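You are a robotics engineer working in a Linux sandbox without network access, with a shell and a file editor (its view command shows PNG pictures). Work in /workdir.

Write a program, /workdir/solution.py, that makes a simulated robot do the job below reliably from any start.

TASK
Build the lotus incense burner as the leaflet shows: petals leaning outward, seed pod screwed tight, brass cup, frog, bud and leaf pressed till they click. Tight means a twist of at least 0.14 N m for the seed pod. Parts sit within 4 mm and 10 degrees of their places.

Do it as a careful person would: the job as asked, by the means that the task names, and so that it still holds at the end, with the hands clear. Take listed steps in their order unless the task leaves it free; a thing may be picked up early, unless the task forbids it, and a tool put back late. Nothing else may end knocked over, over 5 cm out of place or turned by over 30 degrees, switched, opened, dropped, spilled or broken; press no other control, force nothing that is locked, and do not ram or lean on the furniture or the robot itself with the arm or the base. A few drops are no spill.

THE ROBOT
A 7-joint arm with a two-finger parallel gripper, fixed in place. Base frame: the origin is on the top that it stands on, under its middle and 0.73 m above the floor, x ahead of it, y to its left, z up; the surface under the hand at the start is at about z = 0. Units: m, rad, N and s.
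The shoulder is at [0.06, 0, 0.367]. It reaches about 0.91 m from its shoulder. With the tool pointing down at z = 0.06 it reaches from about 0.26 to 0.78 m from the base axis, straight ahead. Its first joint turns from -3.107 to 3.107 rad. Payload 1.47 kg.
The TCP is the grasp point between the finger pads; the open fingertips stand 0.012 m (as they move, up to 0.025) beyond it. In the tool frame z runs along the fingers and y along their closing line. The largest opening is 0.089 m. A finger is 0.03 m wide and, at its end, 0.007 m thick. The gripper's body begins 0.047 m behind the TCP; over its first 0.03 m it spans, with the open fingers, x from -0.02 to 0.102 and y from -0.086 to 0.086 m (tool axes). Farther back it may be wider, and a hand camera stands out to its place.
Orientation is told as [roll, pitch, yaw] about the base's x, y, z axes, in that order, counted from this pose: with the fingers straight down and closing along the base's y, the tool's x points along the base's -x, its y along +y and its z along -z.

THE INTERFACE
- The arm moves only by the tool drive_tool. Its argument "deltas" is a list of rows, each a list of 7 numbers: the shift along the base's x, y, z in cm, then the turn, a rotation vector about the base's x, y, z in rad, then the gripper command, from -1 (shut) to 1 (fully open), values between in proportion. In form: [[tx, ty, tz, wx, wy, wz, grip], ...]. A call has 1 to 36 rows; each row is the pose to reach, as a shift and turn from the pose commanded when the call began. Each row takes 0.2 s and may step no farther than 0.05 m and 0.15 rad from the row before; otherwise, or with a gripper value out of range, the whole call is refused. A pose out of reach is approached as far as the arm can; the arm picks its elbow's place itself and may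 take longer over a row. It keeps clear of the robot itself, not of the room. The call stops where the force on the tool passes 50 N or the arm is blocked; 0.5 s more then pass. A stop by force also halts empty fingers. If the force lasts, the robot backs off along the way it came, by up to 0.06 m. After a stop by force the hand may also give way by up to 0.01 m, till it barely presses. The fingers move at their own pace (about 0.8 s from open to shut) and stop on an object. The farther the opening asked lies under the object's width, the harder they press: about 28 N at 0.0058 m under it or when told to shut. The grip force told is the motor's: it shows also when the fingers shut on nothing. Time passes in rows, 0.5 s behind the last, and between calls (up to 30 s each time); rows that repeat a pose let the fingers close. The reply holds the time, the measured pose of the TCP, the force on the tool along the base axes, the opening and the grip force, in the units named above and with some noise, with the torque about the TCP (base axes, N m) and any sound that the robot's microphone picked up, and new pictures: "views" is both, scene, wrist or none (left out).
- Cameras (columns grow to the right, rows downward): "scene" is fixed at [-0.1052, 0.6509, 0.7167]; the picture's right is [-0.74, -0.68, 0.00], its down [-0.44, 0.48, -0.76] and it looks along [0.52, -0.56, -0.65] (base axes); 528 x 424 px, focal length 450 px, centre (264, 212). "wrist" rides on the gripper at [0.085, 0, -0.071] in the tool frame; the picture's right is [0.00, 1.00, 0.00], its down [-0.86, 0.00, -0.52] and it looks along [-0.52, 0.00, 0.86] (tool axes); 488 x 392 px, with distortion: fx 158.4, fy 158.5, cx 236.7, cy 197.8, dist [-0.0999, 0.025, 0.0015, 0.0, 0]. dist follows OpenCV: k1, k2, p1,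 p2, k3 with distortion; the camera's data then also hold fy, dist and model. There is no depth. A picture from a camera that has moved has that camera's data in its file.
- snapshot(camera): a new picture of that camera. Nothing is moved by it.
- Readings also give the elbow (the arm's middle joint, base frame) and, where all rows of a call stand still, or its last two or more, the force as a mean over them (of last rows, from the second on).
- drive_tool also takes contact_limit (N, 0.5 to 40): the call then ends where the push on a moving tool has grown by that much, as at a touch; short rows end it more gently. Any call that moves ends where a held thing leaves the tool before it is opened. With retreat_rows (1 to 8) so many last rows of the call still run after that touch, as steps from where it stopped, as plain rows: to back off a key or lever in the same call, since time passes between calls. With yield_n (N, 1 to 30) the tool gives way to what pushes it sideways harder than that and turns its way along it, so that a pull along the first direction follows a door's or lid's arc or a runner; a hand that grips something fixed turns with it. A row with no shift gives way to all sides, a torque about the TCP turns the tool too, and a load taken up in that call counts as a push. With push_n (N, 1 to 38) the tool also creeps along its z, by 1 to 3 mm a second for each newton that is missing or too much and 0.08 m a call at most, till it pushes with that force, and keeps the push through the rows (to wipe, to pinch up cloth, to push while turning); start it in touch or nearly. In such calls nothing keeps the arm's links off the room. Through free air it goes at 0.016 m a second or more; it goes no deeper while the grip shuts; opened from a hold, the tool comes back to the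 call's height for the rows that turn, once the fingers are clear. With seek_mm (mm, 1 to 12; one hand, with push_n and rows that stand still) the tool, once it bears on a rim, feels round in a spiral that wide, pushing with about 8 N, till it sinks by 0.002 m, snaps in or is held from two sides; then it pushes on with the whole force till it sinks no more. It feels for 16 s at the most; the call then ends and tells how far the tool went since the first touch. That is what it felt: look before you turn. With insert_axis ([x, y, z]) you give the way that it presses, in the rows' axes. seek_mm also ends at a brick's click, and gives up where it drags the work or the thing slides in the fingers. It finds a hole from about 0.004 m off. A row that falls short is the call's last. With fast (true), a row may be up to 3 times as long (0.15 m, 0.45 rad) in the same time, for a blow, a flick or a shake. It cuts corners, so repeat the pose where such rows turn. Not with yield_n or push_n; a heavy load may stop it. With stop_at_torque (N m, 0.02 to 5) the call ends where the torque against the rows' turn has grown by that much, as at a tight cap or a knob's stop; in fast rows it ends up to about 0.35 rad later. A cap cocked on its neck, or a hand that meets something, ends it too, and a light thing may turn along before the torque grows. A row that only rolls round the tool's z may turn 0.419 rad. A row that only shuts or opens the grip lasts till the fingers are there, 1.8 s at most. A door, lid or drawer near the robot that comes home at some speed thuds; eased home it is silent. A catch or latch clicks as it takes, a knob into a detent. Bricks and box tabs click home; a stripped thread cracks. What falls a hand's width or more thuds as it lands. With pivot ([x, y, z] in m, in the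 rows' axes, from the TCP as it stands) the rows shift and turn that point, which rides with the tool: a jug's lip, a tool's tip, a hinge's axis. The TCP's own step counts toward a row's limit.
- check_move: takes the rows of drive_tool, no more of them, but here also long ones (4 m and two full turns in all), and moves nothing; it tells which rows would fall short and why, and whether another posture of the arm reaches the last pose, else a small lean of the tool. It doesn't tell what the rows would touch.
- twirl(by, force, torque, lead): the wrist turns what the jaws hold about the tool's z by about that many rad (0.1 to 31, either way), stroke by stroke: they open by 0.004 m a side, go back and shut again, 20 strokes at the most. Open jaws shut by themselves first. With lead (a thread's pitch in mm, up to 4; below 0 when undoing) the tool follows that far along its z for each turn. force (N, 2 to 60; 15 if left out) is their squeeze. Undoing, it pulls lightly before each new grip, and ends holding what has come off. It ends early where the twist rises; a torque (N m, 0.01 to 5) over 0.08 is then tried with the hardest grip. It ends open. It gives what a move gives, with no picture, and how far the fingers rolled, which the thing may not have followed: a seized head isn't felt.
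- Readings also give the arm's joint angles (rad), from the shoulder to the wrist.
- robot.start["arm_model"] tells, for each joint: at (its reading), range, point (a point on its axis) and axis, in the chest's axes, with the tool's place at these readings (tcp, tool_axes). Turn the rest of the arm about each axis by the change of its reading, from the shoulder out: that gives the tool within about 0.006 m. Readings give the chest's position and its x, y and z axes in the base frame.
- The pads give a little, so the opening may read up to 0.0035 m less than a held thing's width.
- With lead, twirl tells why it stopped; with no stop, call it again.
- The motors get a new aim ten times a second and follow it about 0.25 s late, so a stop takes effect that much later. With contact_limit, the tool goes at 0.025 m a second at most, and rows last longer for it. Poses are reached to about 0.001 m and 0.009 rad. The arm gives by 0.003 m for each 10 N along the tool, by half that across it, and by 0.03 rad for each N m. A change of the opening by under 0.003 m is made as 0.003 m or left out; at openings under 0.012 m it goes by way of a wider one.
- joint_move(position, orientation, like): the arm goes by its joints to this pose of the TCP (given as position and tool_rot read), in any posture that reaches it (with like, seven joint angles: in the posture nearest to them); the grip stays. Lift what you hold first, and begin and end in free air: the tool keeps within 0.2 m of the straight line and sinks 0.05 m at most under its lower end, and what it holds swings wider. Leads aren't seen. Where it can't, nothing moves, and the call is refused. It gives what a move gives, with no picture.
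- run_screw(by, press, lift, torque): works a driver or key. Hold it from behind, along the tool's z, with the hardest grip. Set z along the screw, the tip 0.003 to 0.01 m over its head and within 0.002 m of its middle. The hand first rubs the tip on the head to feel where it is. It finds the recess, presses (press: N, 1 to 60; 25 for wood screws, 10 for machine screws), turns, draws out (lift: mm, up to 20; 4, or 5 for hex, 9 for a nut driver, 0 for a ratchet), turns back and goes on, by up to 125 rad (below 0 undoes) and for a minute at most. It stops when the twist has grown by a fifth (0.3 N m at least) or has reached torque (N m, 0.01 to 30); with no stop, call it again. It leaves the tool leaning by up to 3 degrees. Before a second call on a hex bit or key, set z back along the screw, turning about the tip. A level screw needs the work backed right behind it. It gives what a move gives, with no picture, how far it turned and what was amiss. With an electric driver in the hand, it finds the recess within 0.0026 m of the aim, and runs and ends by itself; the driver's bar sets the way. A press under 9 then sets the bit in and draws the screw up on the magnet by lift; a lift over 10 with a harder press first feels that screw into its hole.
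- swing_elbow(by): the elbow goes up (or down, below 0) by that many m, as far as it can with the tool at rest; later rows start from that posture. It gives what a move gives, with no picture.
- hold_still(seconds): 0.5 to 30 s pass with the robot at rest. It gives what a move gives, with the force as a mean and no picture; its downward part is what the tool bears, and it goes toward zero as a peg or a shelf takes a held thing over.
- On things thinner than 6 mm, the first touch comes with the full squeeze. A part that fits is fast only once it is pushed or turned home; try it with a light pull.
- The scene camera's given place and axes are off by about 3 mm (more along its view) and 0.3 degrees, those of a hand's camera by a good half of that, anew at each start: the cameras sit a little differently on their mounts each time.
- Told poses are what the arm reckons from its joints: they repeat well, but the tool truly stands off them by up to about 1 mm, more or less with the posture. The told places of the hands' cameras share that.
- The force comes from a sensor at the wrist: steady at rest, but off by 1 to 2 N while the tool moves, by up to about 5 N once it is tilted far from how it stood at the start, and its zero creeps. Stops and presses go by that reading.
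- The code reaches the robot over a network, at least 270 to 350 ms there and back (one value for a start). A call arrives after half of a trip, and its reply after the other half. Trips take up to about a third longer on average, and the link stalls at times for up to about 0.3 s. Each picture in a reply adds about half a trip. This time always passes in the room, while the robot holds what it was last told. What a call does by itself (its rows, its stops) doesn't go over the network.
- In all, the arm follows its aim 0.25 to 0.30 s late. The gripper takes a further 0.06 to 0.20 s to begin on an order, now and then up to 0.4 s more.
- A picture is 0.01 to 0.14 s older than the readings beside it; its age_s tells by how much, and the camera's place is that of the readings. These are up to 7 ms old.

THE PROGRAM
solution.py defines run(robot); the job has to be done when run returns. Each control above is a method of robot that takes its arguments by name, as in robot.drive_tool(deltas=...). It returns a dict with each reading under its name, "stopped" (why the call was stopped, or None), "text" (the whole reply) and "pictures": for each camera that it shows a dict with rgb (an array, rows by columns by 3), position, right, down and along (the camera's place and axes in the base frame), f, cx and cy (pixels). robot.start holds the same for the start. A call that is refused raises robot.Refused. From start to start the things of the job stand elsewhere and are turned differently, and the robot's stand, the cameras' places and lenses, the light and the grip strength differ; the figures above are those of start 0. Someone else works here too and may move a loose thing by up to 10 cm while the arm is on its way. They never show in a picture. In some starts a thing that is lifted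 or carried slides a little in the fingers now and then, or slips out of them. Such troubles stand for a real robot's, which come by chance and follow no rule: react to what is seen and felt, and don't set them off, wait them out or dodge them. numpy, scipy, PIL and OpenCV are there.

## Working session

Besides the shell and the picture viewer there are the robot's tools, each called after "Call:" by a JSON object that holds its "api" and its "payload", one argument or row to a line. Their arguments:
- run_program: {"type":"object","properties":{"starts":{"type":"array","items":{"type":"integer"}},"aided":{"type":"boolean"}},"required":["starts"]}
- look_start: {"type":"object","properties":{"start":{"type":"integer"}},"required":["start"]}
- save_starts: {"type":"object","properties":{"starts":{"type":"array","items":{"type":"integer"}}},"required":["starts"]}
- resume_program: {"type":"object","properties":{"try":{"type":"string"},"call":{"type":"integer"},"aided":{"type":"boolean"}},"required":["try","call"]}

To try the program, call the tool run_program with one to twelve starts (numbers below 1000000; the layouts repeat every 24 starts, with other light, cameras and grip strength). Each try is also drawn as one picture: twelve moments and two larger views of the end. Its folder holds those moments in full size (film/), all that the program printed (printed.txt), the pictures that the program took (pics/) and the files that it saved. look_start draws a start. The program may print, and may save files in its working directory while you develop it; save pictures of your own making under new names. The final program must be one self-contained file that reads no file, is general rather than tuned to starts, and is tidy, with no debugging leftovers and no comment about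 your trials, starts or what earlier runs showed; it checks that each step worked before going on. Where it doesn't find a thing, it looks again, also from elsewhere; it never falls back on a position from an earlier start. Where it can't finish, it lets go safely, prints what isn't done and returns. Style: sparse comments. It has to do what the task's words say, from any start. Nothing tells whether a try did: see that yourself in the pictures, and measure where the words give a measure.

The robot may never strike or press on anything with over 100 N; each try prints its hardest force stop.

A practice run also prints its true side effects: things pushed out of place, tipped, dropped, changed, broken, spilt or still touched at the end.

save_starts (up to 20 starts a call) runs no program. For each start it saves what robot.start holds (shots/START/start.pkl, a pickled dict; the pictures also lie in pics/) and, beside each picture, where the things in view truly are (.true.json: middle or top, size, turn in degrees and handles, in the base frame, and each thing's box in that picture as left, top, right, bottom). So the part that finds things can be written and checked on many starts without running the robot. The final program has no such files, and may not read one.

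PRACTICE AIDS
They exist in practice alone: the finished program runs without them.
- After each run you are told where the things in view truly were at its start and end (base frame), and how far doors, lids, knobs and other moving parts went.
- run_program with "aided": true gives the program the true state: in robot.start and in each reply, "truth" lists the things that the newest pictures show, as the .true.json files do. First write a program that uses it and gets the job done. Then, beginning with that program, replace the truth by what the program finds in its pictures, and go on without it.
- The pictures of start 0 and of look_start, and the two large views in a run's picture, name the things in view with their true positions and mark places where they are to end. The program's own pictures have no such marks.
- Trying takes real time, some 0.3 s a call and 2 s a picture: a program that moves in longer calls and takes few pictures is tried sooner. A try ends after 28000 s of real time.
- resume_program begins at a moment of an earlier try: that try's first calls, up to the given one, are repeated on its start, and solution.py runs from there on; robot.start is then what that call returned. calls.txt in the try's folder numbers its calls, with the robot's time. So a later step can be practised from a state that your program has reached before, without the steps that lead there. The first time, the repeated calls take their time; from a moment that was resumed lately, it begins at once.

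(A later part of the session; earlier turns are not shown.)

```bash
cd /workdir; cat src/75_scout.py src/90_run.py
```

```text
# ---------------------------------------------------------------- looking about

class Scout:
    """Takes the camera about and keeps the world up to date."""

    def __init__(self, hand):
        self.hand, self.lens = hand, Lens()
        self.world, self.clutter = World(hand.chain, self.lens), None

    def picture(self, reply=None):
        reply = reply or self.hand.drive([self.hand.aim], views='wrist')
        return View(reply['pictures']['wrist'], self.lens, self.hand.width)

    def look(self, target, eyes, space):
        return [self.picture()] if self.hand.face(target, eyes, space) else []

    def look_down(self, spot, height, space):
        out = (spot - self.hand.chain.foot) * LEVEL
        eye = self.hand.chain.foot + unit(out) * np.clip(norm(out), 0.28, 0.6) + height * UP
        return self.look(spot, eye, space) or self.look(spot, eye - 0.08 * unit(out) + 0.04 * UP, space)

    def look_round(self, target, space, turn=0.0):
        """Two close views from opposite sides."""
        out = heading(target - self.hand.chain.foot) + turn
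        views = []
        for side in (1, -1):
            for angles, radius, height in (((70, 90, 110), 0.11, 0.22), ((50, 90, 130, 155), 0.11, 0.28)):
                view = self.look(target, target + polar(out + side * np.multiply(angles, DEG), radius, height), space)
                if view:
                    views += view
                    break
        return views

    def sweep(self, spots, height, space):
        """Views down on the spots, which are given as seen from the dish toward the wall."""
        world, foot = self.world, self.hand.chain.foot
        spots = put(shift(world.dish.T[:3, 3]) @ yawed(heading(world.wall[:3, 0])), [(*spot, 0) for spot in spots])
        spots = spots[np.argsort(heading(spots - foot))][::1 if self.hand.q[0] < 0 else -1]
        return [view for spot in spots if 0.2 < norm(spot - foot) < 0.9 for view in self.look_down(spot, height, space)]

    def balance(self, views):
        self.lens.light = table_colour(views)
        for view in views:
            view.cache.clear()

    def survey(self):
        world, foot, space = self.world, self.hand.chain.foot, Space(self.hand.chain)
        views, T = [], None
        for angle in (0, 50, -50, 100, -100, 25, -25):
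            views += self.look_down(foot + polar(angle * DEG, 0.32), 0.42, space)
            if views:
                self.balance(views)
                T = world.find_dish(views, foot, 0.6)
            if T is not None:
                break
        else:
            raise Setback('the dish is nowhere to be seen')
        world.dish = Fixture(DISH, HUB, T)
        for angle, radius in ((40, 0.42), (0, 0.4), (-40, 0.42)):
            views += self.look_down(foot + polar(heading(T[:3, 3] - foot) + angle * DEG, radius), 0.41, space)
        self.balance(views)
        world.calibrate(views)
        world.find_leaflet(views)
        self.clutter = Clutter(world)
        space = self.clutter.space()
        views += self.sweep([(-0.16, 0.24), (-0.16, -0.24), (0.14, 0.3), (0.14, -0.3), (-0.12, 0.48), (-0.12, -0.48),
                             (0.18, 0.5), (0.18, -0.5)], 0.37, space)
        views += self.look_round(T[:3, 3] + 0.04 * UP, space)
        self.balance(views)
        world.calibrate(views)
        world.find_leaflet(views)
        world.racks = world.find_racks(views)
        for kind, count in ((POD, 1), (BUD, 1), (LEAF, 1), (FROG, 1), (PINK_PETAL, 5), (WHITE_PETAL, 5), (CUP, 1),
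                            (CONE, 1)):
            world.discover(kind, views, count)
            for view in views:
                view.cache.clear()
        self.clutter = Clutter(world)
        self.clutter.carve(views)
        return views

    def search_for(self, kind, near=None):
        """Looks for a missing part: about the place where it was lost, then all over, from other places each time."""
        world = self.world
        for attempt in range(-2 if near is not None else 0, 3):
            space = self.clutter.space()
            if attempt < 0:
                views = self.look_round(near * LEVEL + 0.05 * UP, space, attempt + 2)
                views += self.look_down(near * LEVEL, 0.34, space)
                found = views and world.discover(kind, views, 1, near, 0.25)
            else:
                spots = lattice((-0.2, 0.14), (-0.5, -0.28, 0, 0.28, 0.5)) + world.random.uniform(-0.07, 0.07, (10, 2))
                views = self.sweep(spots, world.random.uniform(0.3, 0.38), space)
                found = views and world.discover(kind, views, 1)
            if found:
                self.clutter.carve(views)
                return
        raise Setback(f'the {kind.name} is nowhere to be seen')

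    def find_again(self, fixture):
        world = self.world
        views = self.look_round(fixture.T[:3, 3] + 0.08 * UP, self.clutter.space())
        if fixture is world.dish:
            T = world.find_dish(views, fixture.T[:3, 3], 0.2)
        else:
            T = next((rack.T for rack in world.find_racks(views) if rack.shape is fixture.shape), None)
        if T is not None:
            world.move_fixture(fixture, T)

    def see_fixture(self, fixture, views, wide=False):
        doubt = spread(fixture.T, (4 if wide else 1) * MM, 1 * MM, 0.002, 0.03 if wide else 0.006)
        T, _, support = fit(fixture.edges, fixture.T, doubt, views, (5, 3, 2, 1.5) if wide else (2, 1.5),
                            self.world.covers(), slack=(0.02 if len(views) == 1 else 0.25) * MM)
        if support > 0.35:
            self.world.move_fixture(fixture, T)
        return support > 0.35

    def update(self, part, views):
        """Finds a loose part anew in the views; if it isn't about where it was, the world forgets it."""
        world = self.world
        seen = world.refine(part.kind, part.T, spread(part.T, 3 * MM, 1 * MM, 0.05, 0.15), views, (3, 3, 2, 1.5), part)
        if seen.merit < 0.8:
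            seen = world.search(part.kind, part.heart, views, 3 * MM, part.T, part)
        if part.left_at:
            placed = self.measure(seen, part.left_at, views, part)
            seen = placed if placed.merit > seen.merit - 0.06 else seen
        if seen.merit < 0.5 and seen.support < 0.62:
            world.parts.remove(part)
            world.discover(part.kind, views, 1, part.heart, 0.16)
            return False
        part.T, part.merit, part.site = seen.T, seen.merit, None
        return True

    def inspect(self, part):
        """Looks closely at a part and its neighbours; returns the views."""
        world, place = self.world, part.heart
        views = self.look_round(place, self.clutter.space(), 0.5 * (part.troubles - 1))
        if not views:
            raise Setback(f'no view of the {part.kind.name}')
        if part.left_at:
            self.see_fixture(part.left_at.fixture, views, True)
        if not self.update(part, views):
            raise Setback(f'the {part.kind.name} is not where it was')
        for other in world.loose():
            if other is not part and norm(other.heart - place) < 0.1 and len(nearest_views(views, other.heart, 2)) > 1:
                self.update(other, views)
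        self.clutter.carve(views)
        return views

    def measure(self, seen, site, views, but):
        """The part as the views show it, if it is taken to stand at the site with its heart as seen."""
        T = site.T @ shift(0, 0, np.clip((inv(site.T) @ seen.T)[2, 3], 0, site.depth))
        if seen.kind in (BUD, LEAF):
            T = T @ pose(np.cross(UP, unit(put(inv(T), seen.heart))))
        return self.world.refine(seen.kind, T, spread(T, 0.8 * MM, 2 * MM, 0.07, 0.1), views, (4, 3, 2, 1.5), but)
# ---------------------------------------------------------------- the job

TWIST = 0.19
# Kind, seats in the dish, depth of the fit, greatest lean of the hand, what makes it fast.
STEPS = ((POD, [shift(0, 0, 41 * MM)], 14, 10, Worker.screw),
         (CUP, [shift(0, 0, 76.5 * MM)], 6.3, 25, Worker.press),
         (PINK_PETAL, PINK_SEATS, 13, 70, None),
         (WHITE_PETAL, WHITE_SEATS, 13, 70, None),
         (FROG, [shift(np.multiply((*PEG, 12), MM)) @ yawed(np.pi)], 8, 33, Worker.press),
         (BUD, [shift(np.multiply((*PINK_SOCKET, 10.5), MM))], 14.5, 45, Worker.press),
         (LEAF, [shift(np.multiply((*GREEN_SOCKET, 10.5), MM))], 14.5, 45, Worker.press),
         (CONE, [shift(0, 0, 88 * MM)], 7.5, 33, None))


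def is_sunk(T, firmly):
    return T[2, 3] < (5 if firmly else 3) * MM


class Step:
    """One step of the leaflet; sites are the seats that are still empty, clicks those heard before it."""

    def __init__(self, dish, clicks, kind, seats, depth, lean, fasten):
        self.kind, self.clicks, self.lean, self.fasten = kind, clicks, lean * DEG, fasten
        self.sites = [Site(dish, seat, depth * MM) for seat in seats]
        self.grips = [Grips(kind, *hold) for hold in kind.holds]
        self.patience, self.has_searched = 20 + 8 * len(seats), False
        self.loose = {POD: 7, CUP: 4.6, FROG: 4.5, BUD: 8, LEAF: 8}.get(kind, 3.5) * MM

    def is_in(self, T, firmly):
        """Whether a held part, at that pose against its site after a light or firm push, may be let go."""
        return T[2, 3] < (self.loose if firmly or self.kind is POD else 2.8 * MM)

    def site_at(self, T):
        """The empty site at which a part in that pose sits, or is ready to be made fast."""
        for site in self.sites:
            off = inv(site.T) @ T
            if (norm(off[:2, 3]) < 2.5 * MM and -3 * MM < off[2, 3] < self.loose + bool(self.fasten) * MM
                    and tilt_of(off) < (18 if self.fasten else 8) * DEG
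                    and (self.kind.round or abs(heading(off[:3, 0])) < 9 * DEG)):
                return site
        return None


class Job(Worker):
    def choose(self, step):
        """The handiest part for the step."""
        world = self.world
        if len(world.loose(step.kind)) < (1 if step.has_searched else len(step.sites)):
            try:
                self.scout.search_for(step.kind)
            except Setback:
                step.has_searched, step.patience = True, step.patience - 6
                raise
        return min(world.loose(step.kind),
                   key=lambda p: (not step.site_at(p.T), p.troubles, p.merit < 0.6, tilt_of(p.T) > 0.2, -p.merit))

    def take(self, step):
        """Picks up a part and returns the plan for it, unless it has to be freed first or is at its site already."""
        part, other, self.disturbed = self.choose(step), self.disturbed, None
        if other is not part and other in self.world.loose():
            self.scout.inspect(other)
            return None
        part.troubles += 1
        views = self.scout.inspect(part)
        planner, site = Planner(self.scout.clutter, step, part, self.hand.q), step.site_at(part.T)
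        if site and (part.troubles % 4 or step.kind is POD):
            if step.fasten and self.hand.clicks == step.clicks:
                step.fasten(self, planner, views)
            return self.tick(step, part, site)
        plan = planner.plan()
        if plan is None or plan.cost > 9:
            if any(other.troubles < part.troubles for other in self.world.loose(step.kind)):
                return None
            drag = (plan is None or plan.cost > 20) and tilt_of(part.T) > 0.2 and planner.drag()
            if drag:
                self.tool = drag[0]
                return self.drag(part, views, *drag)
        if plan is None:
            raise Setback(f'no grip on the {part.kind.name}')
        self.tool = plan.take[0]
        self.pick(part, plan, views)
        is_as_planned = norm(np.cross(self.held.in_tool[:3, 1], (0, 1, 0))) < 0.1 or part.kind.spins
        return plan if is_as_planned else None

    def tick(self, step, part, site):
        part.site, part.left_at, part.T = site, None, site.T
        step.sites.remove(site)

    def advance(self, step):
        """Takes one part one move on toward the dish."""
        world, scout, self.tool = self.world, self.scout, None
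        if self.held:
            self.see_held(scout.picture())
            plan = Planner(scout.clutter, step, self.held.part, self.hand.q).replan(self.held.grips, self.held.in_tool)
            if plan is None:
                return self.put_aside(step)
        else:
            plan = self.take(step)
            if plan is None:
                return
        part, site, self.tool = self.held.part, plan.site, plan.leave[0]
        self.bring(site, *plan.leave)
        if site.fixture is None:
            part.troubles -= 1
            return self.lay_down(self.steer(site.T))
        final = site.fixture is world.dish
        self.insert(site, step.is_in if final else is_sunk)
        part.T = part.T if final and step.fasten else site.T
        part.left_at, part.troubles = site, 0 if final else part.troubles - 1
        view = self.let_go((4.5 if final else 8) * MM)
        if not final:
            part.site = site
        elif not step.fasten:
            scout.see_fixture(site.fixture, [view], True)
            seen = scout.measure(part, site, [view], part)
            if seen.support > 0.45 and step.site_at(seen.T) is site:
                self.tick(step, part, site)

    def put_aside(self, step):
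        """Sets the held part down on a free spot, whichever way up it is."""
        hand, held, scout = self.hand, self.held, self.scout
        space = scout.clutter.space(held.part)
        spots = Planner(scout.clutter, step, held.part, hand.q).spots(3)
        T = (shift(spots)[..., None, :, :] @ yawed(np.arange(0, 360, 30) * DEG)).reshape(-1, 4, 4) @ frame(TOOL_DOWN, (0, 0, 0))
        T = shift((max(hand.load[:, 2].max(), fingertip(hand.width)) + 0.08) * UP) @ T
        q, cost = space.postures(T, hand.q)
        hand.travel(T[cost.argmin()], q[cost.argmin()], space)
        self.lay_down(shift(-0.08 * UP) @ hand.aim)

    def recover(self):
        """Gets the hand clear, and looks for a part that has slipped out."""
        hand, held = self.hand, self.held
        hand.aim = hand.at
        if self.has_slipped():
            place, self.held, hand.load = put(hand.at @ held.in_tool, held.part.kind.heart), None, np.zeros((0, 3))
            self.world.parts.remove(held.part)
            hand.move(shift(0.05 * UP) @ hand.aim @ shift(0, 0, -0.02), 0.04)
            return self.scout.search_for(held.part.kind, place)
        self.world.snags += [] if self.tool is None else [self.tool]
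        if hand.at[2, 3] < 0.2:
            hand.move(hand.aim @ shift(0, 0, 0 if held else -0.03), 0.03)
            hand.move(shift(0.06 * UP) @ hand.aim, 0.03)

    def build(self):
        self.scout.survey()
        for row in STEPS:
            step = Step(self.world.dish, self.hand.clicks, *row)
            while step.sites:
                step.patience -= 1
                if step.patience < 0:
                    raise Setback(f'the {step.kind.name} and the steps after it')
                try:
                    self.advance(step)
                except Setback as setback:
                    print(f'{step.kind.name}: {setback}')
                    with suppress(Setback):
                        self.recover()


def run(robot):
    try:
        Job(robot).build()
    except Setback as setback:
        print(f'Not done: {setback}.')
```

```bash
cd /workdir; cat src/80_skills.py dev/trace.py dev/build.sh
```

```text
# ---------------------------------------------------------------- handling

class Held:
    """A part in the fingers, with its pose as the camera and as the tool have it, and as it was first seen."""

    def __init__(self, part, grips, in_camera, in_tool):
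        self.part, self.grips, self.in_camera, self.in_tool = part, grips, in_camera, in_tool
        self.first = self.visible = self.planned = None


class Worker:
    def __init__(self, robot):
        self.robot, self.hand = robot, Hand(robot)
        self.scout = Scout(self.hand)
        self.world, self.held, self.tool, self.disturbed = self.scout.world, None, None, None

    def confirm(self, part, hold, views):
        """Checks in the last of the views that the part is still there; tells how far its hold has shifted."""
        before, doubt = part.T, spread(part.T, 1.5 * MM, 1 * MM, 0.04, 0.06)
        seen = self.world.refine(part.kind, before, doubt, views[-1:], (4, 3, 2), part)
        if seen.merit < 0.35 and seen.support < 0.45:
            raise Setback(f'the {part.kind.name} has moved')
        part.T = self.world.refine(part.kind, before, doubt, views, (3, 2, 1.5), part).T
        return shift(put(part.T, hold) - put(before, hold))

    def go(self, goal, speed, limit=5.0, **options):
        """A move on which nothing is to be touched."""
        reply = self.hand.move(goal, speed, contact_limit=limit, **options)
        self.check_grip()
        if gap(self.hand.at, goal)[0] > 3 * MM:
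            raise Setback('the hand met something' if reply['stopped'] else 'the arm fell short')
        return reply

    def has_slipped(self):
        return self.held and self.hand.width < max(self.held.grips.width - 9 * MM, 4 * MM)

    def check_grip(self):
        if self.has_slipped():
            raise Setback(f'the {self.held.part.kind.name} slipped out')

    def approach(self, part, hold, views, T, posture, opening):
        """Takes the hand to just before T, watching the part on the way; returns T as the part then lies."""
        hand, scout = self.hand, self.scout
        (raised, back), self.disturbed = lead_in(T), part
        hand.travel(raised, posture, scout.clutter.space())
        if not hand.can_move(back, T):
            raise Setback('the grip is out of reach')
        hand.grip(opening)
        views.append(scout.picture())
        T = self.confirm(part, hold, views) @ T
        views.append(scout.picture(self.go(lead_in(T)[1], 0.025, views='wrist')))
        return self.confirm(part, hold, views) @ T

    def pick(self, part, plan, views):
        hand, scout, grips = self.hand, self.scout, plan.grips
        self.come_down(self.approach(part, grips.hold, views, *plan.take, grips.wide), grips)
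        views.append(scout.picture())
        self.confirm(part, grips.hold, views)
        held = Held(part, grips, inv(views[-1].T) @ part.T, inv(hand.at) @ part.T)
        hand.grip(max(grips.width - 12 * MM, 0))
        if abs(hand.width - grips.width + 0.7 * MM) > 3 * MM:
            width = hand.width
            self.let_go(grips.wide - width)
            raise Setback(f'the fingers closed to {width / MM:.0f} mm, not on the {part.kind.name}')
        self.held, hand.load = held, put(held.in_tool, thinned(part.kind.shape.hull, 12 * MM))
        part.left_at = self.disturbed = None
        self.go(shift(0.022 * (part.T[:3, 2] if tilt_of(part.T) < 0.15 else UP)) @ hand.aim, 0.025, 15)
        self.see_held(scout.picture(hand.move(shift(0.04 * UP) @ hand.aim, 0.05, views='wrist')))

    def come_down(self, T, grips):
        """Goes to the grip; fingertips that have to get near the ground feel for it first."""
        hand = self.hand
        corners = put(T, grips.taking.corners)
        floor = (corners[:, 2] - self.world.ground(corners)).min()
        self.go(shift(max(3.5 * MM - floor, 0) * UP) @ T, 0.02, 3)
        if floor < 2.5 * MM:
            stopped = hand.move(shift(-(floor + 4 * MM) * UP) @ T, 0.004, contact_limit=2)['stopped']
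            growth = (fingertip(grips.width) - fingertip(hand.width)) * -T[2, 2]
            hand.move(shift((max(floor, 0.2 * MM) + growth) * UP) @ hand.at if stopped else T)

    def drag(self, part, views, T, posture, pull):
        """Draws a lying part along the top under the shut fingertips."""
        hand = self.hand
        T = self.approach(part, part.kind.heart, views, T, posture, 0)
        self.go(shift(6 * MM * UP) @ T, 0.02, 3)
        if hand.move(shift(-0.012 * UP) @ T, 0.005, contact_limit=3)['stopped']:
            hand.drive(hand.line(shift(pull) @ hand.aim, 0.02), push_n=4, contact_limit=16)
            part.T, hand.aim = shift((hand.at - T)[:3, 3] * LEVEL) @ part.T, hand.at
        hand.move(lead_in(hand.aim)[0], 0.05)

    def see_held(self, view):
        """Measures the held part, which may have slid or swung between the pads."""
        self.check_grip()
        held, part, hand = self.held, self.held.part, self.hand
        T, axes, fresh = view.T @ held.in_camera, hand.at[:3, :3], held.first is None
        hold = put(T, held.grips.hold)

        def measure(guess, slide, turn, reaches):
            own = np.kron(np.eye(2), guess[:3, :3].T @ axes)
            own[:3] += np.cross(held.grips.hold, np.eye(3)).T @ own[3:]
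            doubt = own @ np.diag(np.square(np.r_[np.multiply(slide, MM), turn])) @ own.T
            return self.world.refine(part.kind, guess, doubt, [view], reaches, part)

        def worth(other):
            change = 12 * norm(put(other.T, held.grips.hold) - hold) + 0.2 * gap(other.T, T)[1] * (not part.kind.round)
            change += 0.3 * norm(other.T[:3, 2] - T[:3, 2]) * part.kind.round
            return other.support * min(other.visible / seen.visible, 1) - change

        if not fresh:
            seen = measure(T, (0.3, 0.2, 0.4), (0.008, 0.025, 0.008), (3, 2, 1.5))
        elif part.kind.spins:
            seen = measure(T, (0.4, 1.5, 0.4), (0.04, 0.025, 0.04), (5, 3, 2, 1.5))
        else:
            seen = measure(T, (1, 1.5, 1), (0.05, 0.06, 0.05), (5, 3, 2, 1.5))
        clear = seen.visible > (8 if fresh else 0.4 * held.visible)
        if clear and seen.support < 0.7:
            slides = np.vstack([np.outer((0, -7, -3.5, 3.5), UP), lattice((-4, 4), [0], (-3, 4)) @ axes.T]) * MM
            guesses = [shift(slide) @ about(hold, swing * axes[:, 1]) @ T for slide in slides for swing in (0, -0.3, 0.3)]
            tries = [measure(guess, (1.5, 1.5 if fresh else 0.4, 1.5), (0.05 if fresh else 0.02, 0.12, 0.05 if fresh else 0.02), (5, 4, 3, 2))
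                     for guess in guesses]
            if not fresh:
                tries.append(measure(view.T @ held.first, (0.3, 0.2, 0.4), (0.008, 0.025, 0.008), (3, 2, 1.5)))
            elif not part.kind.spins:
                square = np.cross(T[:3, 1], axes[:, 1]) * (T[:3, 1] @ axes[:, 1])
                tries += [measure(shift(drop * UP) @ about(hold, square) @ T, (2, 1.5, 2), (0.08, 0.1, 0.08), (5, 4, 3, 2))
                          for drop in (-3 * MM, 0, 3 * MM)]
            best = max(tries, key=worth)
            if worth(best) > worth(seen) + 0.13 and best.support > 0.55:
                seen = best
        trusted = clear and seen.support > 0.45
        part.T = seen.T if trusted else T
        held.in_tool = inv(hand.at) @ part.T
        hand.load = put(held.in_tool, thinned(part.kind.shape.hull, 12 * MM))
        if trusted and (fresh or drift(part.kind.shape, T, part.T, view) > 0.7):
            held.in_camera = inv(view.T) @ part.T
            held.first, held.visible = (held.in_camera, seen.visible) if fresh else (held.first, held.visible)

    def observe(self, site, reply=None, wide=False):
        """Measures held part and fixture in one picture; tells how high the part is over its seat."""
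        held, view = self.held, self.scout.picture(reply)
        self.see_held(view)
        if site.fixture and not self.scout.see_fixture(site.fixture, [view], wide) and wide:
            self.scout.find_again(site.fixture)
            raise Setback('the dish or rack is not where it was')
        off = norm(put(held.in_tool, [(0, 0, 0), held.grips.hold]) - held.planned, axis=1)
        if site.fixture and (off > (9 * MM + 0.1 * norm(held.grips.hold), 5 * MM)).any():
            raise Setback(f'the {held.part.kind.name} slid in the fingers')
        return put(inv(site.T), held.part.T[:3, 3])[2]

    def steer(self, goal):
        """The tool pose that takes the held part to the goal; a round part keeps its spin."""
        part = self.held.part
        if part.kind.round:
            goal = goal @ yawed(rotvec(inv(goal) @ part.T)[2])
        return goal @ inv(part.T) @ self.hand.aim

    def bring(self, site, tool, posture):
        """Carries the held part to just over the site."""
        hand, held = self.hand, self.held
        held.planned = put(inv(tool) @ site.T, [(0, 0, 0), held.grips.hold])
        hand.travel(shift(0.08 * UP) @ tool, posture, self.scout.clutter.space(held.part))
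        self.observe(site, wide=True)
        if not hand.can_move(self.steer(site.T)):
            raise Setback('the place is out of reach')
        for height, speed in ((0.022, 0.025), (0.004, 0.02))[:2 if site.fixture else 1]:
            self.observe(site, self.go(self.steer(shift((site.depth + height) * UP) @ site.T), speed, views='wrist'))

    def push(self, site, far, force, stir=False):
        """Pushes the held part toward its seat up to that force, perhaps stirring it; tells how high it is then."""
        hand = self.hand
        goal = shift(-(far + 0.45 * MM * force) * site.T[:3, 2]) @ hand.aim
        path = hand.line(goal, 0.002 if stir else 0.005)
        if stir:
            path = [shift(polar(1.2 * k, 0.7 * MM)) @ about(site.T[:3, 3], 0.025 * np.sin(0.75 * k) * UP) @ T
                    for k, T in enumerate(path)]
        return self.observe(site, hand.drive(path + [goal], contact_limit=force, views='wrist'))

    def insert(self, site, is_in):
        """Lowers the held part into the opening, trying round about where it meets the rim."""
        hand, axis = self.hand, site.T[:3, 2]
        across = unit(hand.at[:3, 1] * LEVEL)
        for attempt in range(10):
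            x, y, _ = polar(2.4 * attempt, np.sqrt(max(attempt - 1, 0)) * MM)
            aside = 0.8 * x * np.cross(UP, across) + 0.5 * y * across
            hand.move(self.steer(shift(aside + (site.depth + 2.5 * MM) * axis) @ site.T), 0.02)
            height = self.push(site, site.depth + 3 * MM, 3)
            for force, entered in ((5, 0.7 * MM), (9, 1.5 * MM)):
                while height < site.depth - entered:
                    before, height = height, self.push(site, min(max(height, 0) + 1 * MM, 0.05 / force), force, force > 5)
                    if height > before - 0.7 * MM or height < 1.5 * MM:
                        break
                if is_in(inv(site.T) @ self.held.part.T, force > 5):
                    return
            lift = shift(max(site.depth + 3 * MM - height, 2 * MM) * axis)
            self.observe(site, hand.move(lift @ hand.aim, 0.02, contact_limit=12, views='wrist'))
        raise Setback(f'the {self.held.part.kind.name} does not go in')

    def reach_down(self, planner, views, point, opening, lean):
        """Takes the fingertips to just before a point of the planner's part; returns the tool pose there."""
        reach = planner.reach_down(put(planner.part.T, point), opening, lean, -8 * MM * UP)
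        if reach is None:
            raise Setback(f'no way down to the {planner.kind.name}')
        self.tool = reach[0]
        return self.approach(planner.part, point, views, *reach, opening)

    def screw(self, planner, views):
        """Turns the pod tight on its stud, and by it slides the dish out a little if it stands too near to work on."""
        hand = self.hand
        T = self.reach_down(planner, views, 24 * MM * UP, planner.grips.wide, 0)
        self.go(shift((self.world.dish.T - T)[:3, 3] * LEVEL) @ T, 0.02, 3)
        try:
            for _ in range(5):
                reply = hand.call(self.robot.twirl, by=9, force=20, torque=TWIST, lead=2)
                hand.aim, hand.opening = hand.at, hand.width
                if 'torque asked for' in reply['text']:
                    break
            tight, room = self.is_tight(planner.grips.width), planner.elbow_room()
            if tight and norm(room) > 6 * MM:
                start = hand.at
                hand.move(shift(1.5 * MM * UP) @ hand.aim @ yawed(-0.02))
                hand.move(shift(room) @ hand.aim, 0.02, contact_limit=10)
                self.world.dish.T = shift((hand.at - start)[:3, 3] * LEVEL) @ self.world.dish.T
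        finally:
            self.let_go(9 * MM)
        self.scout.find_again(self.world.dish)
        if not tight:
            raise Setback('the seed pod does not come tight')

    def is_tight(self, width):
        """Turns the pod on in small steps till the twist is plain, bearing down so that the dish stays put."""
        hand, twists = self.hand, [0.0]
        free = hand.force[2]
        hand.grip(width - 12 * MM)
        for _ in range(24):
            borne = hand.reply.get('mean force', hand.force)[2] - free
            sink = np.clip((9 - borne) / 14, -0.4, 0.5) * MM
            twists.append(hand.drive([shift(-sink * UP) @ hand.aim @ yawed(0.012)] * 4)['torque'][2])
            if min(twists[-2:]) > 1.2 * TWIST:
                return True
        return False

    def press(self, planner, views):
        """Presses a part with the shut fingertips till it clicks."""
        hand, part = self.hand, planner.part
        points = part.kind.shape.points
        top = points[norm(points * LEVEL, axis=1) < 0.01, 2].max() * UP
        T = self.reach_down(planner, views, top, 0, 30 * (part.kind is not CUP))
        self.go(shift((5 * MM + 0.015 * np.sin(np.pi - tilt_of(T))) * UP) @ T, 0.02, 3)
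        hand.move(shift(-0.01 * UP) @ T, 0.005, contact_limit=3)
        leaning = part.T[:3, :3] @ top * LEVEL
        if norm(leaning) > 3 * MM:
            hand.move(shift(-leaning - 1 * MM * UP) @ hand.aim, 0.008, contact_limit=10)
        for force in (14, 26, 40):
            if hand.clicks == planner.step.clicks:
                hand.move(shift(-(8 + 0.4 * force) * MM * UP) @ hand.aim, 0.005, contact_limit=force)
        hand.move(shift(0.015 * UP) @ hand.aim, 0.02)
        hand.move(lead_in(hand.aim)[0], 0.05)
        if hand.clicks == planner.step.clicks:
            raise Setback(f'the {part.kind.name} does not click')

    def let_go(self, spare):
        """Opens the fingers and draws back; returns the view from there."""
        hand = self.hand
        self.held, hand.load = None, np.zeros((0, 3))
        hand.grip(min(max(hand.opening, hand.width + spare), WIDEST))
        hand.move(hand.aim @ shift(0, 0, -0.03), 0.025)
        return self.scout.picture(hand.move(shift(0.04 * UP) @ hand.aim @ shift(0, 0, -0.02), views='wrist'))

    def lay_down(self, goal):
        hand, held = self.hand, self.held
        hand.move(shift(6 * MM * UP) @ goal, 0.02, contact_limit=3)
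        hand.move(shift(-4 * MM * UP) @ goal, 0.005, contact_limit=2.5)
        held.part.T, self.disturbed = hand.at @ held.in_tool, held.part
        self.let_go(8 * MM)


def _trace():
    import traceback,resource
    n=[0]; LOG=open('log.txt','w'); OBS={}
    def log(*a): print(*a,file=LOG,flush=True)
    globals()['log']=log
    def wrap(cls,name,after=None,before=None,say=False):
        f=getattr(cls,name)
        def g(self,*a,**k):
            if before: before(self,*a,**k)
            try: r=f(self,*a,**k)
            except Setback as e:
                if say: log(f'! #{n[0]-1} c{calls[0]}',name,e)
                raise
            if after: after(self,r,*a,**k)
            return r
        setattr(cls,name,g)
    pic0=Scout.picture; calls=[0]
    def pic(self,reply=None):
        reply=reply or self.hand.drive([self.hand.aim],views='wrist'); v=pic0(self,reply); v.n=n[0]; W=self.world
        keep(reply,f'{n[0]:03d}',light=self.lens.light,corr=self.lens.correction); n[0]+=1; return v
    Scout.picture=pic
    def state(S,tag):
        W=S.world; pickle.dump(dict(light=S.lens.light,corr=S.lens.correction,dish=W.dish.T,racks=[(r.shape is PINK_RACK,r.T) for r in W.racks],leaflet=W.leaflet,wall=W.wall,q=S.hand.q,snags=W.snags,haunts=W.haunts,
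            parts=[(p.kind.name,p.T,W.is_built_in(p) and p.site.seat) for p in W.parts],clutter=S.clutter.points.astype('f2')),open(f'{tag}.state','wb'))
    def I(v,k=1000): return ','.join(f'{x*k:.0f}' for x in v)
    def F(v,k=1000): return ','.join(f'{x*k:.1f}' for x in v)
    def desc(T): return f'{I(T[:3,3])} t{tilt_of(T)/DEG:.0f} y{heading(T[:3,0])/DEG:.0f}'
    wrap(Scout,'survey',lambda S,r:(keep(S.hand.robot.start,'start'),state(S,'survey'),log('survey',S.hand.reply['t'],len(S.world.racks),' '.join(p.kind.name[:2]+f'{p.merit*100:.0f}/{tilt_of(p.T)/DEG:.0f}' for p in S.world.parts))))
    wrap(Scout,'inspect',lambda S,r,p:(state(S,f'{n[0]:03d}'),log(f'#{n[0]} c{calls[0]} t{S.hand.reply["t"]:.0f} {p.kind.name} {desc(p.T)} m{p.merit:.2f} v{len(r)}')))
    wrap(Scout,'update',lambda S,r,p,v:r or log(f'! #{n[0]-1} forgot {p.kind.name} {desc(p.T)}'))
    wrap(Scout,'search_for',lambda S,r,k,near=None:log(f'  found #{n[0]-1}',desc(S.world.parts[-1].T),f'm{S.world.parts[-1].merit:.2f}'),say=True)
    def planned(P,r,*a):
        if r is None: log('! no plan',f'{time.process_time()-P.t0:.0f}s'); return
        L=inv(r.site.T)@r.leave[0]
        log(f'  {"re"*bool(a)}plan {r.cost:.1f}','dish' if r.site.fixture is P.world.dish else 'rack' if r.site.fixture else 'spot',desc(r.site.T),'lean',r.take and f'{180-tilt_of(r.take[0])/DEG:.0f}',f'{180-tilt_of(r.leave[0])/DEG:.0f} pad',I(put(inv(L),r.grips.hold)),'tab'*int(r.grips.hold[2]<0),'out' if L[0,0]>0 else 'in',f'{time.process_time()-P.t0:.0f}s')
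    for nm in('plan','replan'): wrap(Planner,nm,planned,lambda P,*a:setattr(P,'t0',time.process_time()))
    wrap(Planner,'drag',lambda P,r:log('! drag',r and I(r[2])))
    wrap(Worker,'confirm',lambda K,r,p,h,v:log(f'  confirm #{v[-1].n}',F(r[:3,3])) if norm(r[:3,3])>.001 else 0)
    wrap(Worker,'pick',lambda K,r,p,pl,v:log(f'  held #{n[0]-1} w{K.hand.width*1000:.1f} s{K.held.support:.2f}',F(put(K.held.in_tool,pl.grips.hold)),I(rotvec(K.held.in_tool@inv(K.was)),1/DEG)),lambda K,p,pl,v:setattr(K,'was',inv(pl.take[0])@p.T))
    def observed(K,r,site,*a,**k):
        p=K.held.part; R=inv(site.T)@p.T; low=(0,0,0) if p.kind.spins else (0,0,-TAB)
        OBS[n[0]-1]=(p.kind.name,p.T,site.T); pickle.dump(OBS,open('obs.pkl','wb'))
        log(f'   #{n[0]-1} h{r*1000:.1f}',F(put(R,low)[:2]),'r',F(rotvec(R)[:2 if p.kind.round else 3],1/DEG),f's{K.ss*100:.0f} f{K.fs*100:.0f} F',I(K.hand.force,1),f'L{K.lim}' if K.hand.reply['stopped'] else '')
    wrap(Worker,'observe',observed); wrap(Worker,'push',before=lambda K,s,f,force,stir=0:setattr(Worker,'lim',force))
    fit0=fit; last=[0]
    def fit1(shape,*a,**k):
        r=fit0(shape,*a,**k); last[0]=r
        if shape in(HUB,PINK_RACK,WHITE_RACK): Worker.fs=r[2]
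        else: Worker.ss=r[2]
        return r
    globals()['fit']=fit1; Worker.fs=Worker.ss=Worker.lim=0
    def seated(S,r,p,site,v,but):
        R=inv(site.T)@r.T; log(f'  seated #{n[0]-1} s{r.support:.2f} m{r.merit:.2f}/{p.merit:.2f}',F(R[:3,3]),'r',F(rotvec(R),1/DEG))
    wrap(Scout,'measure',seated)
    def ticked(J,r,st,p,site): log(f'TICK {p.kind.name} #{n[0]-1} c{calls[0]} t{J.hand.reply["t"]:.0f}')
    wrap(Job,'tick',ticked)
    def reached(K,T,P,v,*a):
        R=inv(P.step.sites[0].T)@P.part.T; log(f'  down #{n[0]-1} lean {180-tilt_of(T)/DEG:.0f} part',F(R[:3,3]),'r',F(rotvec(R),1/DEG))
    wrap(Worker,'reach_down',reached); wrap(Worker,'is_tight',lambda K,r,w:log('  tight',r,K.hand.reply['torque'],K.hand.force,calls[0]-K.c0),lambda K,w:setattr(K,'c0',calls[0]))
    def driven(H,r,path,**k):
        if H.opening==0 and H.width<.002 and k.get('contact_limit') and r['stopped']: log('    press',k['contact_limit'],F(H.at[:3,3]-fingertip(0)*UP),'F',I(H.force,1))
    wrap(Hand,'drive',driven)
    def noted(H,r,reply):
        calls[0]+=1
        x=[l[:130] for l in extra(reply) if l and not l.startswith(('stopped in row','mean force','picture','wrist','scene','pics','age','strokes'))]
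        if x and H.__dict__.get('aim') is not None: log('    ',*x)
    wrap(Hand,'note',noted); wrap(Hand,'can_move',lambda *a:calls.__setitem__(0,calls[0]+1))
    for nm in('advance','recover'): wrap(Job,nm,say=True)
    b0=Job.build
    def build(J):
        try: b0(J); log('DONE')
        except Setback: raise
        except Exception: log('! '+traceback.format_exc()); print(traceback.format_exc()[-300:])
        finally: log('end',J.hand.reply['t'],f'cpu {time.process_time():.0f} mem {resource.getrusage(0).ru_maxrss//1024}'); J.scout.clutter and state(J.scout,'end')
    Job.build=build
    globals()['print']=lambda *a,**k:__import__('builtins').print(*a,**k) if k or not ': ' in str(a[0]) or 'Not' in str(a[0]) or 'Error' in str(a[0]) else None
_trace()
#!/bin/bash
# no arg: final program; "t": traced program; other args: traced + tails
cd /workdir
if [ -z "$1" ]; then cat src/*.py > solution.py; else shift; cat src/*.py dev/dbg.py dev/trace.py "$@" > solution.py; fi
python -m py_compile solution.py && rm -rf __pycache__
```

```bash
cd /workdir; cat dev/why.py dev/env.py dev/l.sh dev/sub.py dev/t_lay.py; ls runs/025_start50/*.state runs/025_start52/*.state | tr '\n' ' '
```

```text
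exec(open('dev/env.py').read())
# why.py RUN/START tag x y : why a part has no grip
d='runs/'+sys.argv[1].replace('/','_start'); W,K=state(d,sys.argv[2]); at=np.array(sys.argv[3:5],float)*MM
p=min(W.parts,key=lambda p:norm(p.T[:2,3]-at)); st=Step(W.dish,0,*[r for r in STEPS if r[0] is p.kind][0]); P=Planner(K,st,p,W.q)
print(p.kind.name,p.T[:3,3]*1000,tilt_of(p.T)/DEG,heading(p.T[:3,0])/DEG,'from axis',norm(p.heart-W.chain.foot),heading(p.heart-W.chain.foot)/DEG)
for G in st.grips:
  for T in [p.T]+[levelled(p.kind,p.T)]*int(.1<abs(p.T[2,1]) and not p.kind.spins and G is st.grips[0]):
    poses=squared_up(p.kind,T)@G.turns; i=np.flatnonzero(G.fits.any(1)&(poses[:,2,2]<-.2))
    room,floor=P.space.hand_room(poses[i],G.offsets,G.taking); a=(floor>-.5*MM)&G.fits[i]; b=a&(room>.9*MM)
    o=P.taking(G,T); print('turns',len(i),'floor',a.any(1).sum(),'room',b.any(1).sum(),'arm',o.open.any(1).sum(),'min',o.costs.min().round(1),'leans',np.unique(np.round(180-tilt_of(poses[i][b.any(1)])/DEG))[:12])
t0=time.time(); pl=P.plan(); print('plan',pl and (round(pl.cost,1),pl.site.fixture is W.dish,pl.site.fixture is None,pl.grips.hold),time.time()-t0); dr=P.drag(); print('drag',dr and (dr[2],180-tilt_of(dr[0])/DEG))
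im=heightmap(W,K.points,700); F=inv(shift(W.dish.T[:3,3])@yawed(heading(W.wall[:3,0]))); c=put(F,p.heart); cv2.circle(im,(int((.75-c[1])*700),int((.45-c[0])*700)),30,(255,0,0)); show([im],1,os.environ.get('O','a'))
import glob,os,sys
os.chdir('/workdir')
exec(compile(''.join(open(f).read() for f in sorted(glob.glob('src/*.py')))+open('dev/dbg.py').read(),'src','exec'))
def grid(ims,c):
    ims=list(ims)
    while len(ims)%c: ims.append(np.zeros_like(ims[0]))
    return np.vstack([np.hstack(ims[i:i+c]) for i in range(0,len(ims),c)])
def show(ims,c,name='a'): cv2.imwrite(f'view/{name}.png',grid(ims,c)[:,:,::-1])
RUNS=sorted(glob.glob('runs/01[23]_start*'))
def dataset(d):
    lens=Lens(); recs=[load(f) for f in sorted(glob.glob(d+'/[0-9]*.rec'))]
    V=[View(r['pictures']['wrist'],lens,r['grip_width']) for r in recs]
    sv=[v for v,r in zip(V,recs) if 'target' not in r]; lens.light=table_colour(sv)
    near={}
    for v,r in zip(V,recs):
        if 'target' in r: near.setdefault((r['target']['name'],tuple(r['target']['centre'])),(r['target'],[]))[1].append(v)
    return lens,sv,list(near.values()),pickle.load(open(d+'/truth.pkl','rb'))
def truth_poses(t):
    K=KINDS[t['name']]; c=np.array(t['centre']); S=K.shape
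    if 'petal' in t['name']: Rs=[yawed(t['yaw']*DEG)@pitched(t['tilt']*DEG)] if t['tilt']<100 else [yawed((t['yaw']+a)*DEG)@pitched(-t['tilt']*DEG) for a in range(0,360,10)]
    elif K is FROG: Rs=[yawed((t['yaw']-90)*DEG)]
    else: Rs=[yawed(a*DEG)@pitched(t['tilt']*DEG) for a in (range(0,360,10) if t['tilt']>10 else [0])]
    return K,[shift(c)@R@shift(-S.centre) for R in Rs]
BYNAME={K.name:K for K in KINDS.values()}
def heightmap(W,pts,k=400):
    im=np.zeros((int(.9*k),int(1.5*k),3),'u1'); F=inv(shift(W.dish.T[:3,3])@yawed(heading(W.wall[:3,0])))
    def px(p): q=put(F,p); return np.c_[(.75-q[:,1])*k,(.45-q[:,0])*k].astype(int)
    pts=pts[np.argsort(pts[:,2])]
    cols=cv2.applyColorMap(np.clip(pts[:,2:]/.17*255,0,255).astype('u1'),cv2.COLORMAP_JET)[:,0,::-1]
    for p,c in zip(px(pts),cols): cv2.circle(im,tuple(map(int,p)),2,tuple(map(int,c)),-1)
    for sh,T in W.covers()+[(f.shape,f.T) for f in [W.dish,*W.racks]]+[(LEAFLET,W.leaflet),(PLATE,np.eye(4))]:
        cv2.polylines(im,[cv2.convexHull(px(put(T,sh.hull)).astype('i4'))],True,(255,255,255))
    cv2.circle(im,tuple(map(int,px(W.chain.foot[None])[0])),int(.066*k),(255,0,255))
    return im
def state(d,tag='survey'):
    s=pickle.load(open(f'{d}/{tag}.state','rb')); lens=Lens(); lens.light,lens.correction=s['light'],s['corr']
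    W=World(Chain(load(d+'/start.rec')),lens); W.dish=Fixture(DISH,HUB,s['dish']); W.leaflet,W.wall=s['leaflet'],s['wall']; lens.board=W.leaflet@pitched(28.5*DEG)
    W.racks=[Fixture(*[PINK_RACK if p else WHITE_RACK]*2,T) for p,T in s['racks']]
    for n,T,seat in s['parts']:
        p=Part(BYNAME[n],T,.8,.8); W.parts.append(p)
        if seat is not False: p.site=Site(W.dish,seat,0)
    W.haunts=s.get('haunts') or [p.heart for p in W.parts if p.kind is not CUP]
    K=Clutter(W); K.points=s['clutter'].astype(float); W.q=s['q']
    return W,K
def view(d,n,lens):
    r=load(f'{d}/{int(n):03d}.rec'); v=View(r['pictures']['wrist'],lens,r['grip_width']); v.r=r
    v.tool=frame(Rotation.from_euler('xyz',r['tool_rot']).as_matrix()@TOOL_DOWN,r['position']); return v
def surveyed(d):
    """World, survey views and true hearts of any run with a survey"""
    if os.path.exists(d+'/survey.state'):
        W,K=state(d); n=int(sorted(glob.glob(d+'/[0-9]*.state')+['z/015.x'])[0].split('/')[-1][:3])-2
        return W,[view(d,i,W.lens) for i in range(n)],{p.kind:p.heart for p in W.parts[::-1]}
    lens,V,near,truth=dataset(d); w=pickle.load(open(d+'/world.pkl','rb')); lens.correction=w[4]
    W=World(Chain(load(d+'/start.rec')),lens); W.dish=Fixture(DISH,HUB,w[0]); W.leaflet,W.wall=w[2],w[3]; lens.board=W.leaflet@pitched(28.5*DEG)
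    W.racks=[Fixture(*[PINK_RACK if put(inv(W.leaflet),T[:3,3])[1]<0 else WHITE_RACK]*2,T) for T in w[1]]
    W.parts=[Part(BYNAME[x[0]],x[1],.8,.8) for x in w[5]]
    W.haunts=[p.heart for p in W.parts if p.kind is not CUP]
    return W,V,{KINDS[t['name']]:np.array(t['centre']) for t in truth if t['name'] in KINDS}
#!/bin/bash
# l.sh 019/31 [from-pattern] [lines]: log without the observation lines
awk '!/^   #/ && !/fingers rolled: 9/' runs/${1/\//_start}/log.txt | awk -v p="${2:-.}" '$0~p{f=1} f' | head -${3:-70} | cut -c1-${W:-120}
def sub(p,*pairs):
    p='/workdir/'+p; s=open(p).read()
    for a,b in zip(pairs[::2],pairs[1::2]):
        assert s.count(a)==1,(p,a,s.count(a)); s=s.replace(a,b)
    open(p,'w').write(s)
def cut(p,a,b,new):
    p='/workdir/'+p; s=open(p).read(); assert s.count(a)==1,(a,s.count(a)); i=s.index(a); j=s.index(b,i) if b else len(s)
    open(p,'w').write(s[:i]+new+s[j:])
exec(open('dev/env.py').read())
# offline: plan the whole job on each layout from the survey state of a run
def play(d):
    W,K=state(d); out=[]; q=W.q
    for row in STEPS:
        st=Step(W.dish,0,*row); o=''
        for _ in range(4*len(st.sites)+2):
            if not st.sites or not W.loose(st.kind): break
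            p=min(W.loose(st.kind),key=lambda p:(p.troubles,tilt_of(p.T)>.2)); p.troubles+=1; P=Planner(K,st,p,q); t0=time.time(); pl=P.plan(); os.environ.get("FH") and print(st.kind.name,pl and round(pl.cost,1),round(time.time()-t0,1),o,flush=True)
            if pl is None or pl.cost>9:
                if any(x.troubles<p.troubles for x in W.loose(st.kind)): o+=' skip'; continue
                dr=(pl is None or pl.cost>20) and tilt_of(p.T)>.2 and P.drag()
                if dr: p.T=shift(dr[2])@p.T; o+=' DRAG'; continue
            if pl is None: o+=f' NONE{(p.heart*1000).astype(int)}t{tilt_of(p.T)/DEG:.0f}'; continue
            s=pl.site; q=pl.leave[1]; p.T=s.T; p.troubles-=1; c=pl.leave and 180-tilt_of(pl.leave[0])/DEG
            if s.fixture is W.dish:
                o+=f' D{pl.cost:.0f}/{c:.0f}'
                if st.fasten:
                    top=st.kind.shape.points; top=top[norm(top*LEVEL,axis=1)<.01,2].max()*UP+5*MM*UP
                    r=Planner(K,st,p,q).reach_down(put(p.T,24*MM*UP if st.kind is POD else top),P.grips.wide if st.kind is POD else 0,30*(st.kind not in(POD,CUP)),-8*MM*UP)
                    o+=f'p{180-tilt_of(r[0])/DEG:.0f}' if r else 'NOPRESS'
                p.site=s; st.sites.remove(s)
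            elif s.fixture: o+=f' r{pl.cost:.0f}'
            else:
                o+=f' s{pl.cost:.0f}'
                if not st.kind.spins and tilt_of(p.T)<2 : p.T=shift(p.heart*LEVEL)@yawed(heading(p.T[:3,1])-np.pi/2)@st.kind.resting(st.kind.lies[0],W.ground(p.heart[None])[0])
        out.append(st.kind.name.split()[-1 if 'petal' not in st.kind.name else 0]+o+(' UNDONE' if st.sites else ''))
    print(d[5:],'|'.join(out),flush=True)
import faulthandler; os.environ.get("FH") and faulthandler.dump_traceback_later(int(os.environ["FH"]),exit=True)
for d in sys.argv[1:]: play(d)
runs/025_start50/016.state runs/025_start50/028.state runs/025_start50/035.state runs/025_start50/062.state runs/025_start50/074.state runs/025_start50/086.state runs/025_start50/098.state runs/025_start50/110.state runs/025_start50/122.state runs/025_start50/134.state runs/025_start50/146.state runs/025_start50/158.state runs/025_start50/170.state runs/025_start50/182.state runs/025_start50/194.state runs/025_start50/206.state runs/025_start50/208.state runs/025_start50/214.state runs/025_start50/226.state runs/025_start50/238.state runs/025_start50/247.state runs/025_start50/259.state runs/025_start50/268.state runs/025_start50/end.state runs/025_start50/survey.state runs/025_start52/015.state runs/025_start52/027.state runs/025_start52/034.state runs/025_start52/056.state runs/025_start52/060.state runs/025_start52/073.state runs/025_start52/085.state runs/025_start52/097.state runs/025_start52/109.state runs/025_start52/121.state runs/025_start52/133.state runs/025_start52/145.state runs/025_start52/159.state runs/025_start52/208.state runs/025_start52/210.state runs/025_start52/222.state runs/025_start52/234.state runs/025_start52/end.state runs/025_start52/survey.state 
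```

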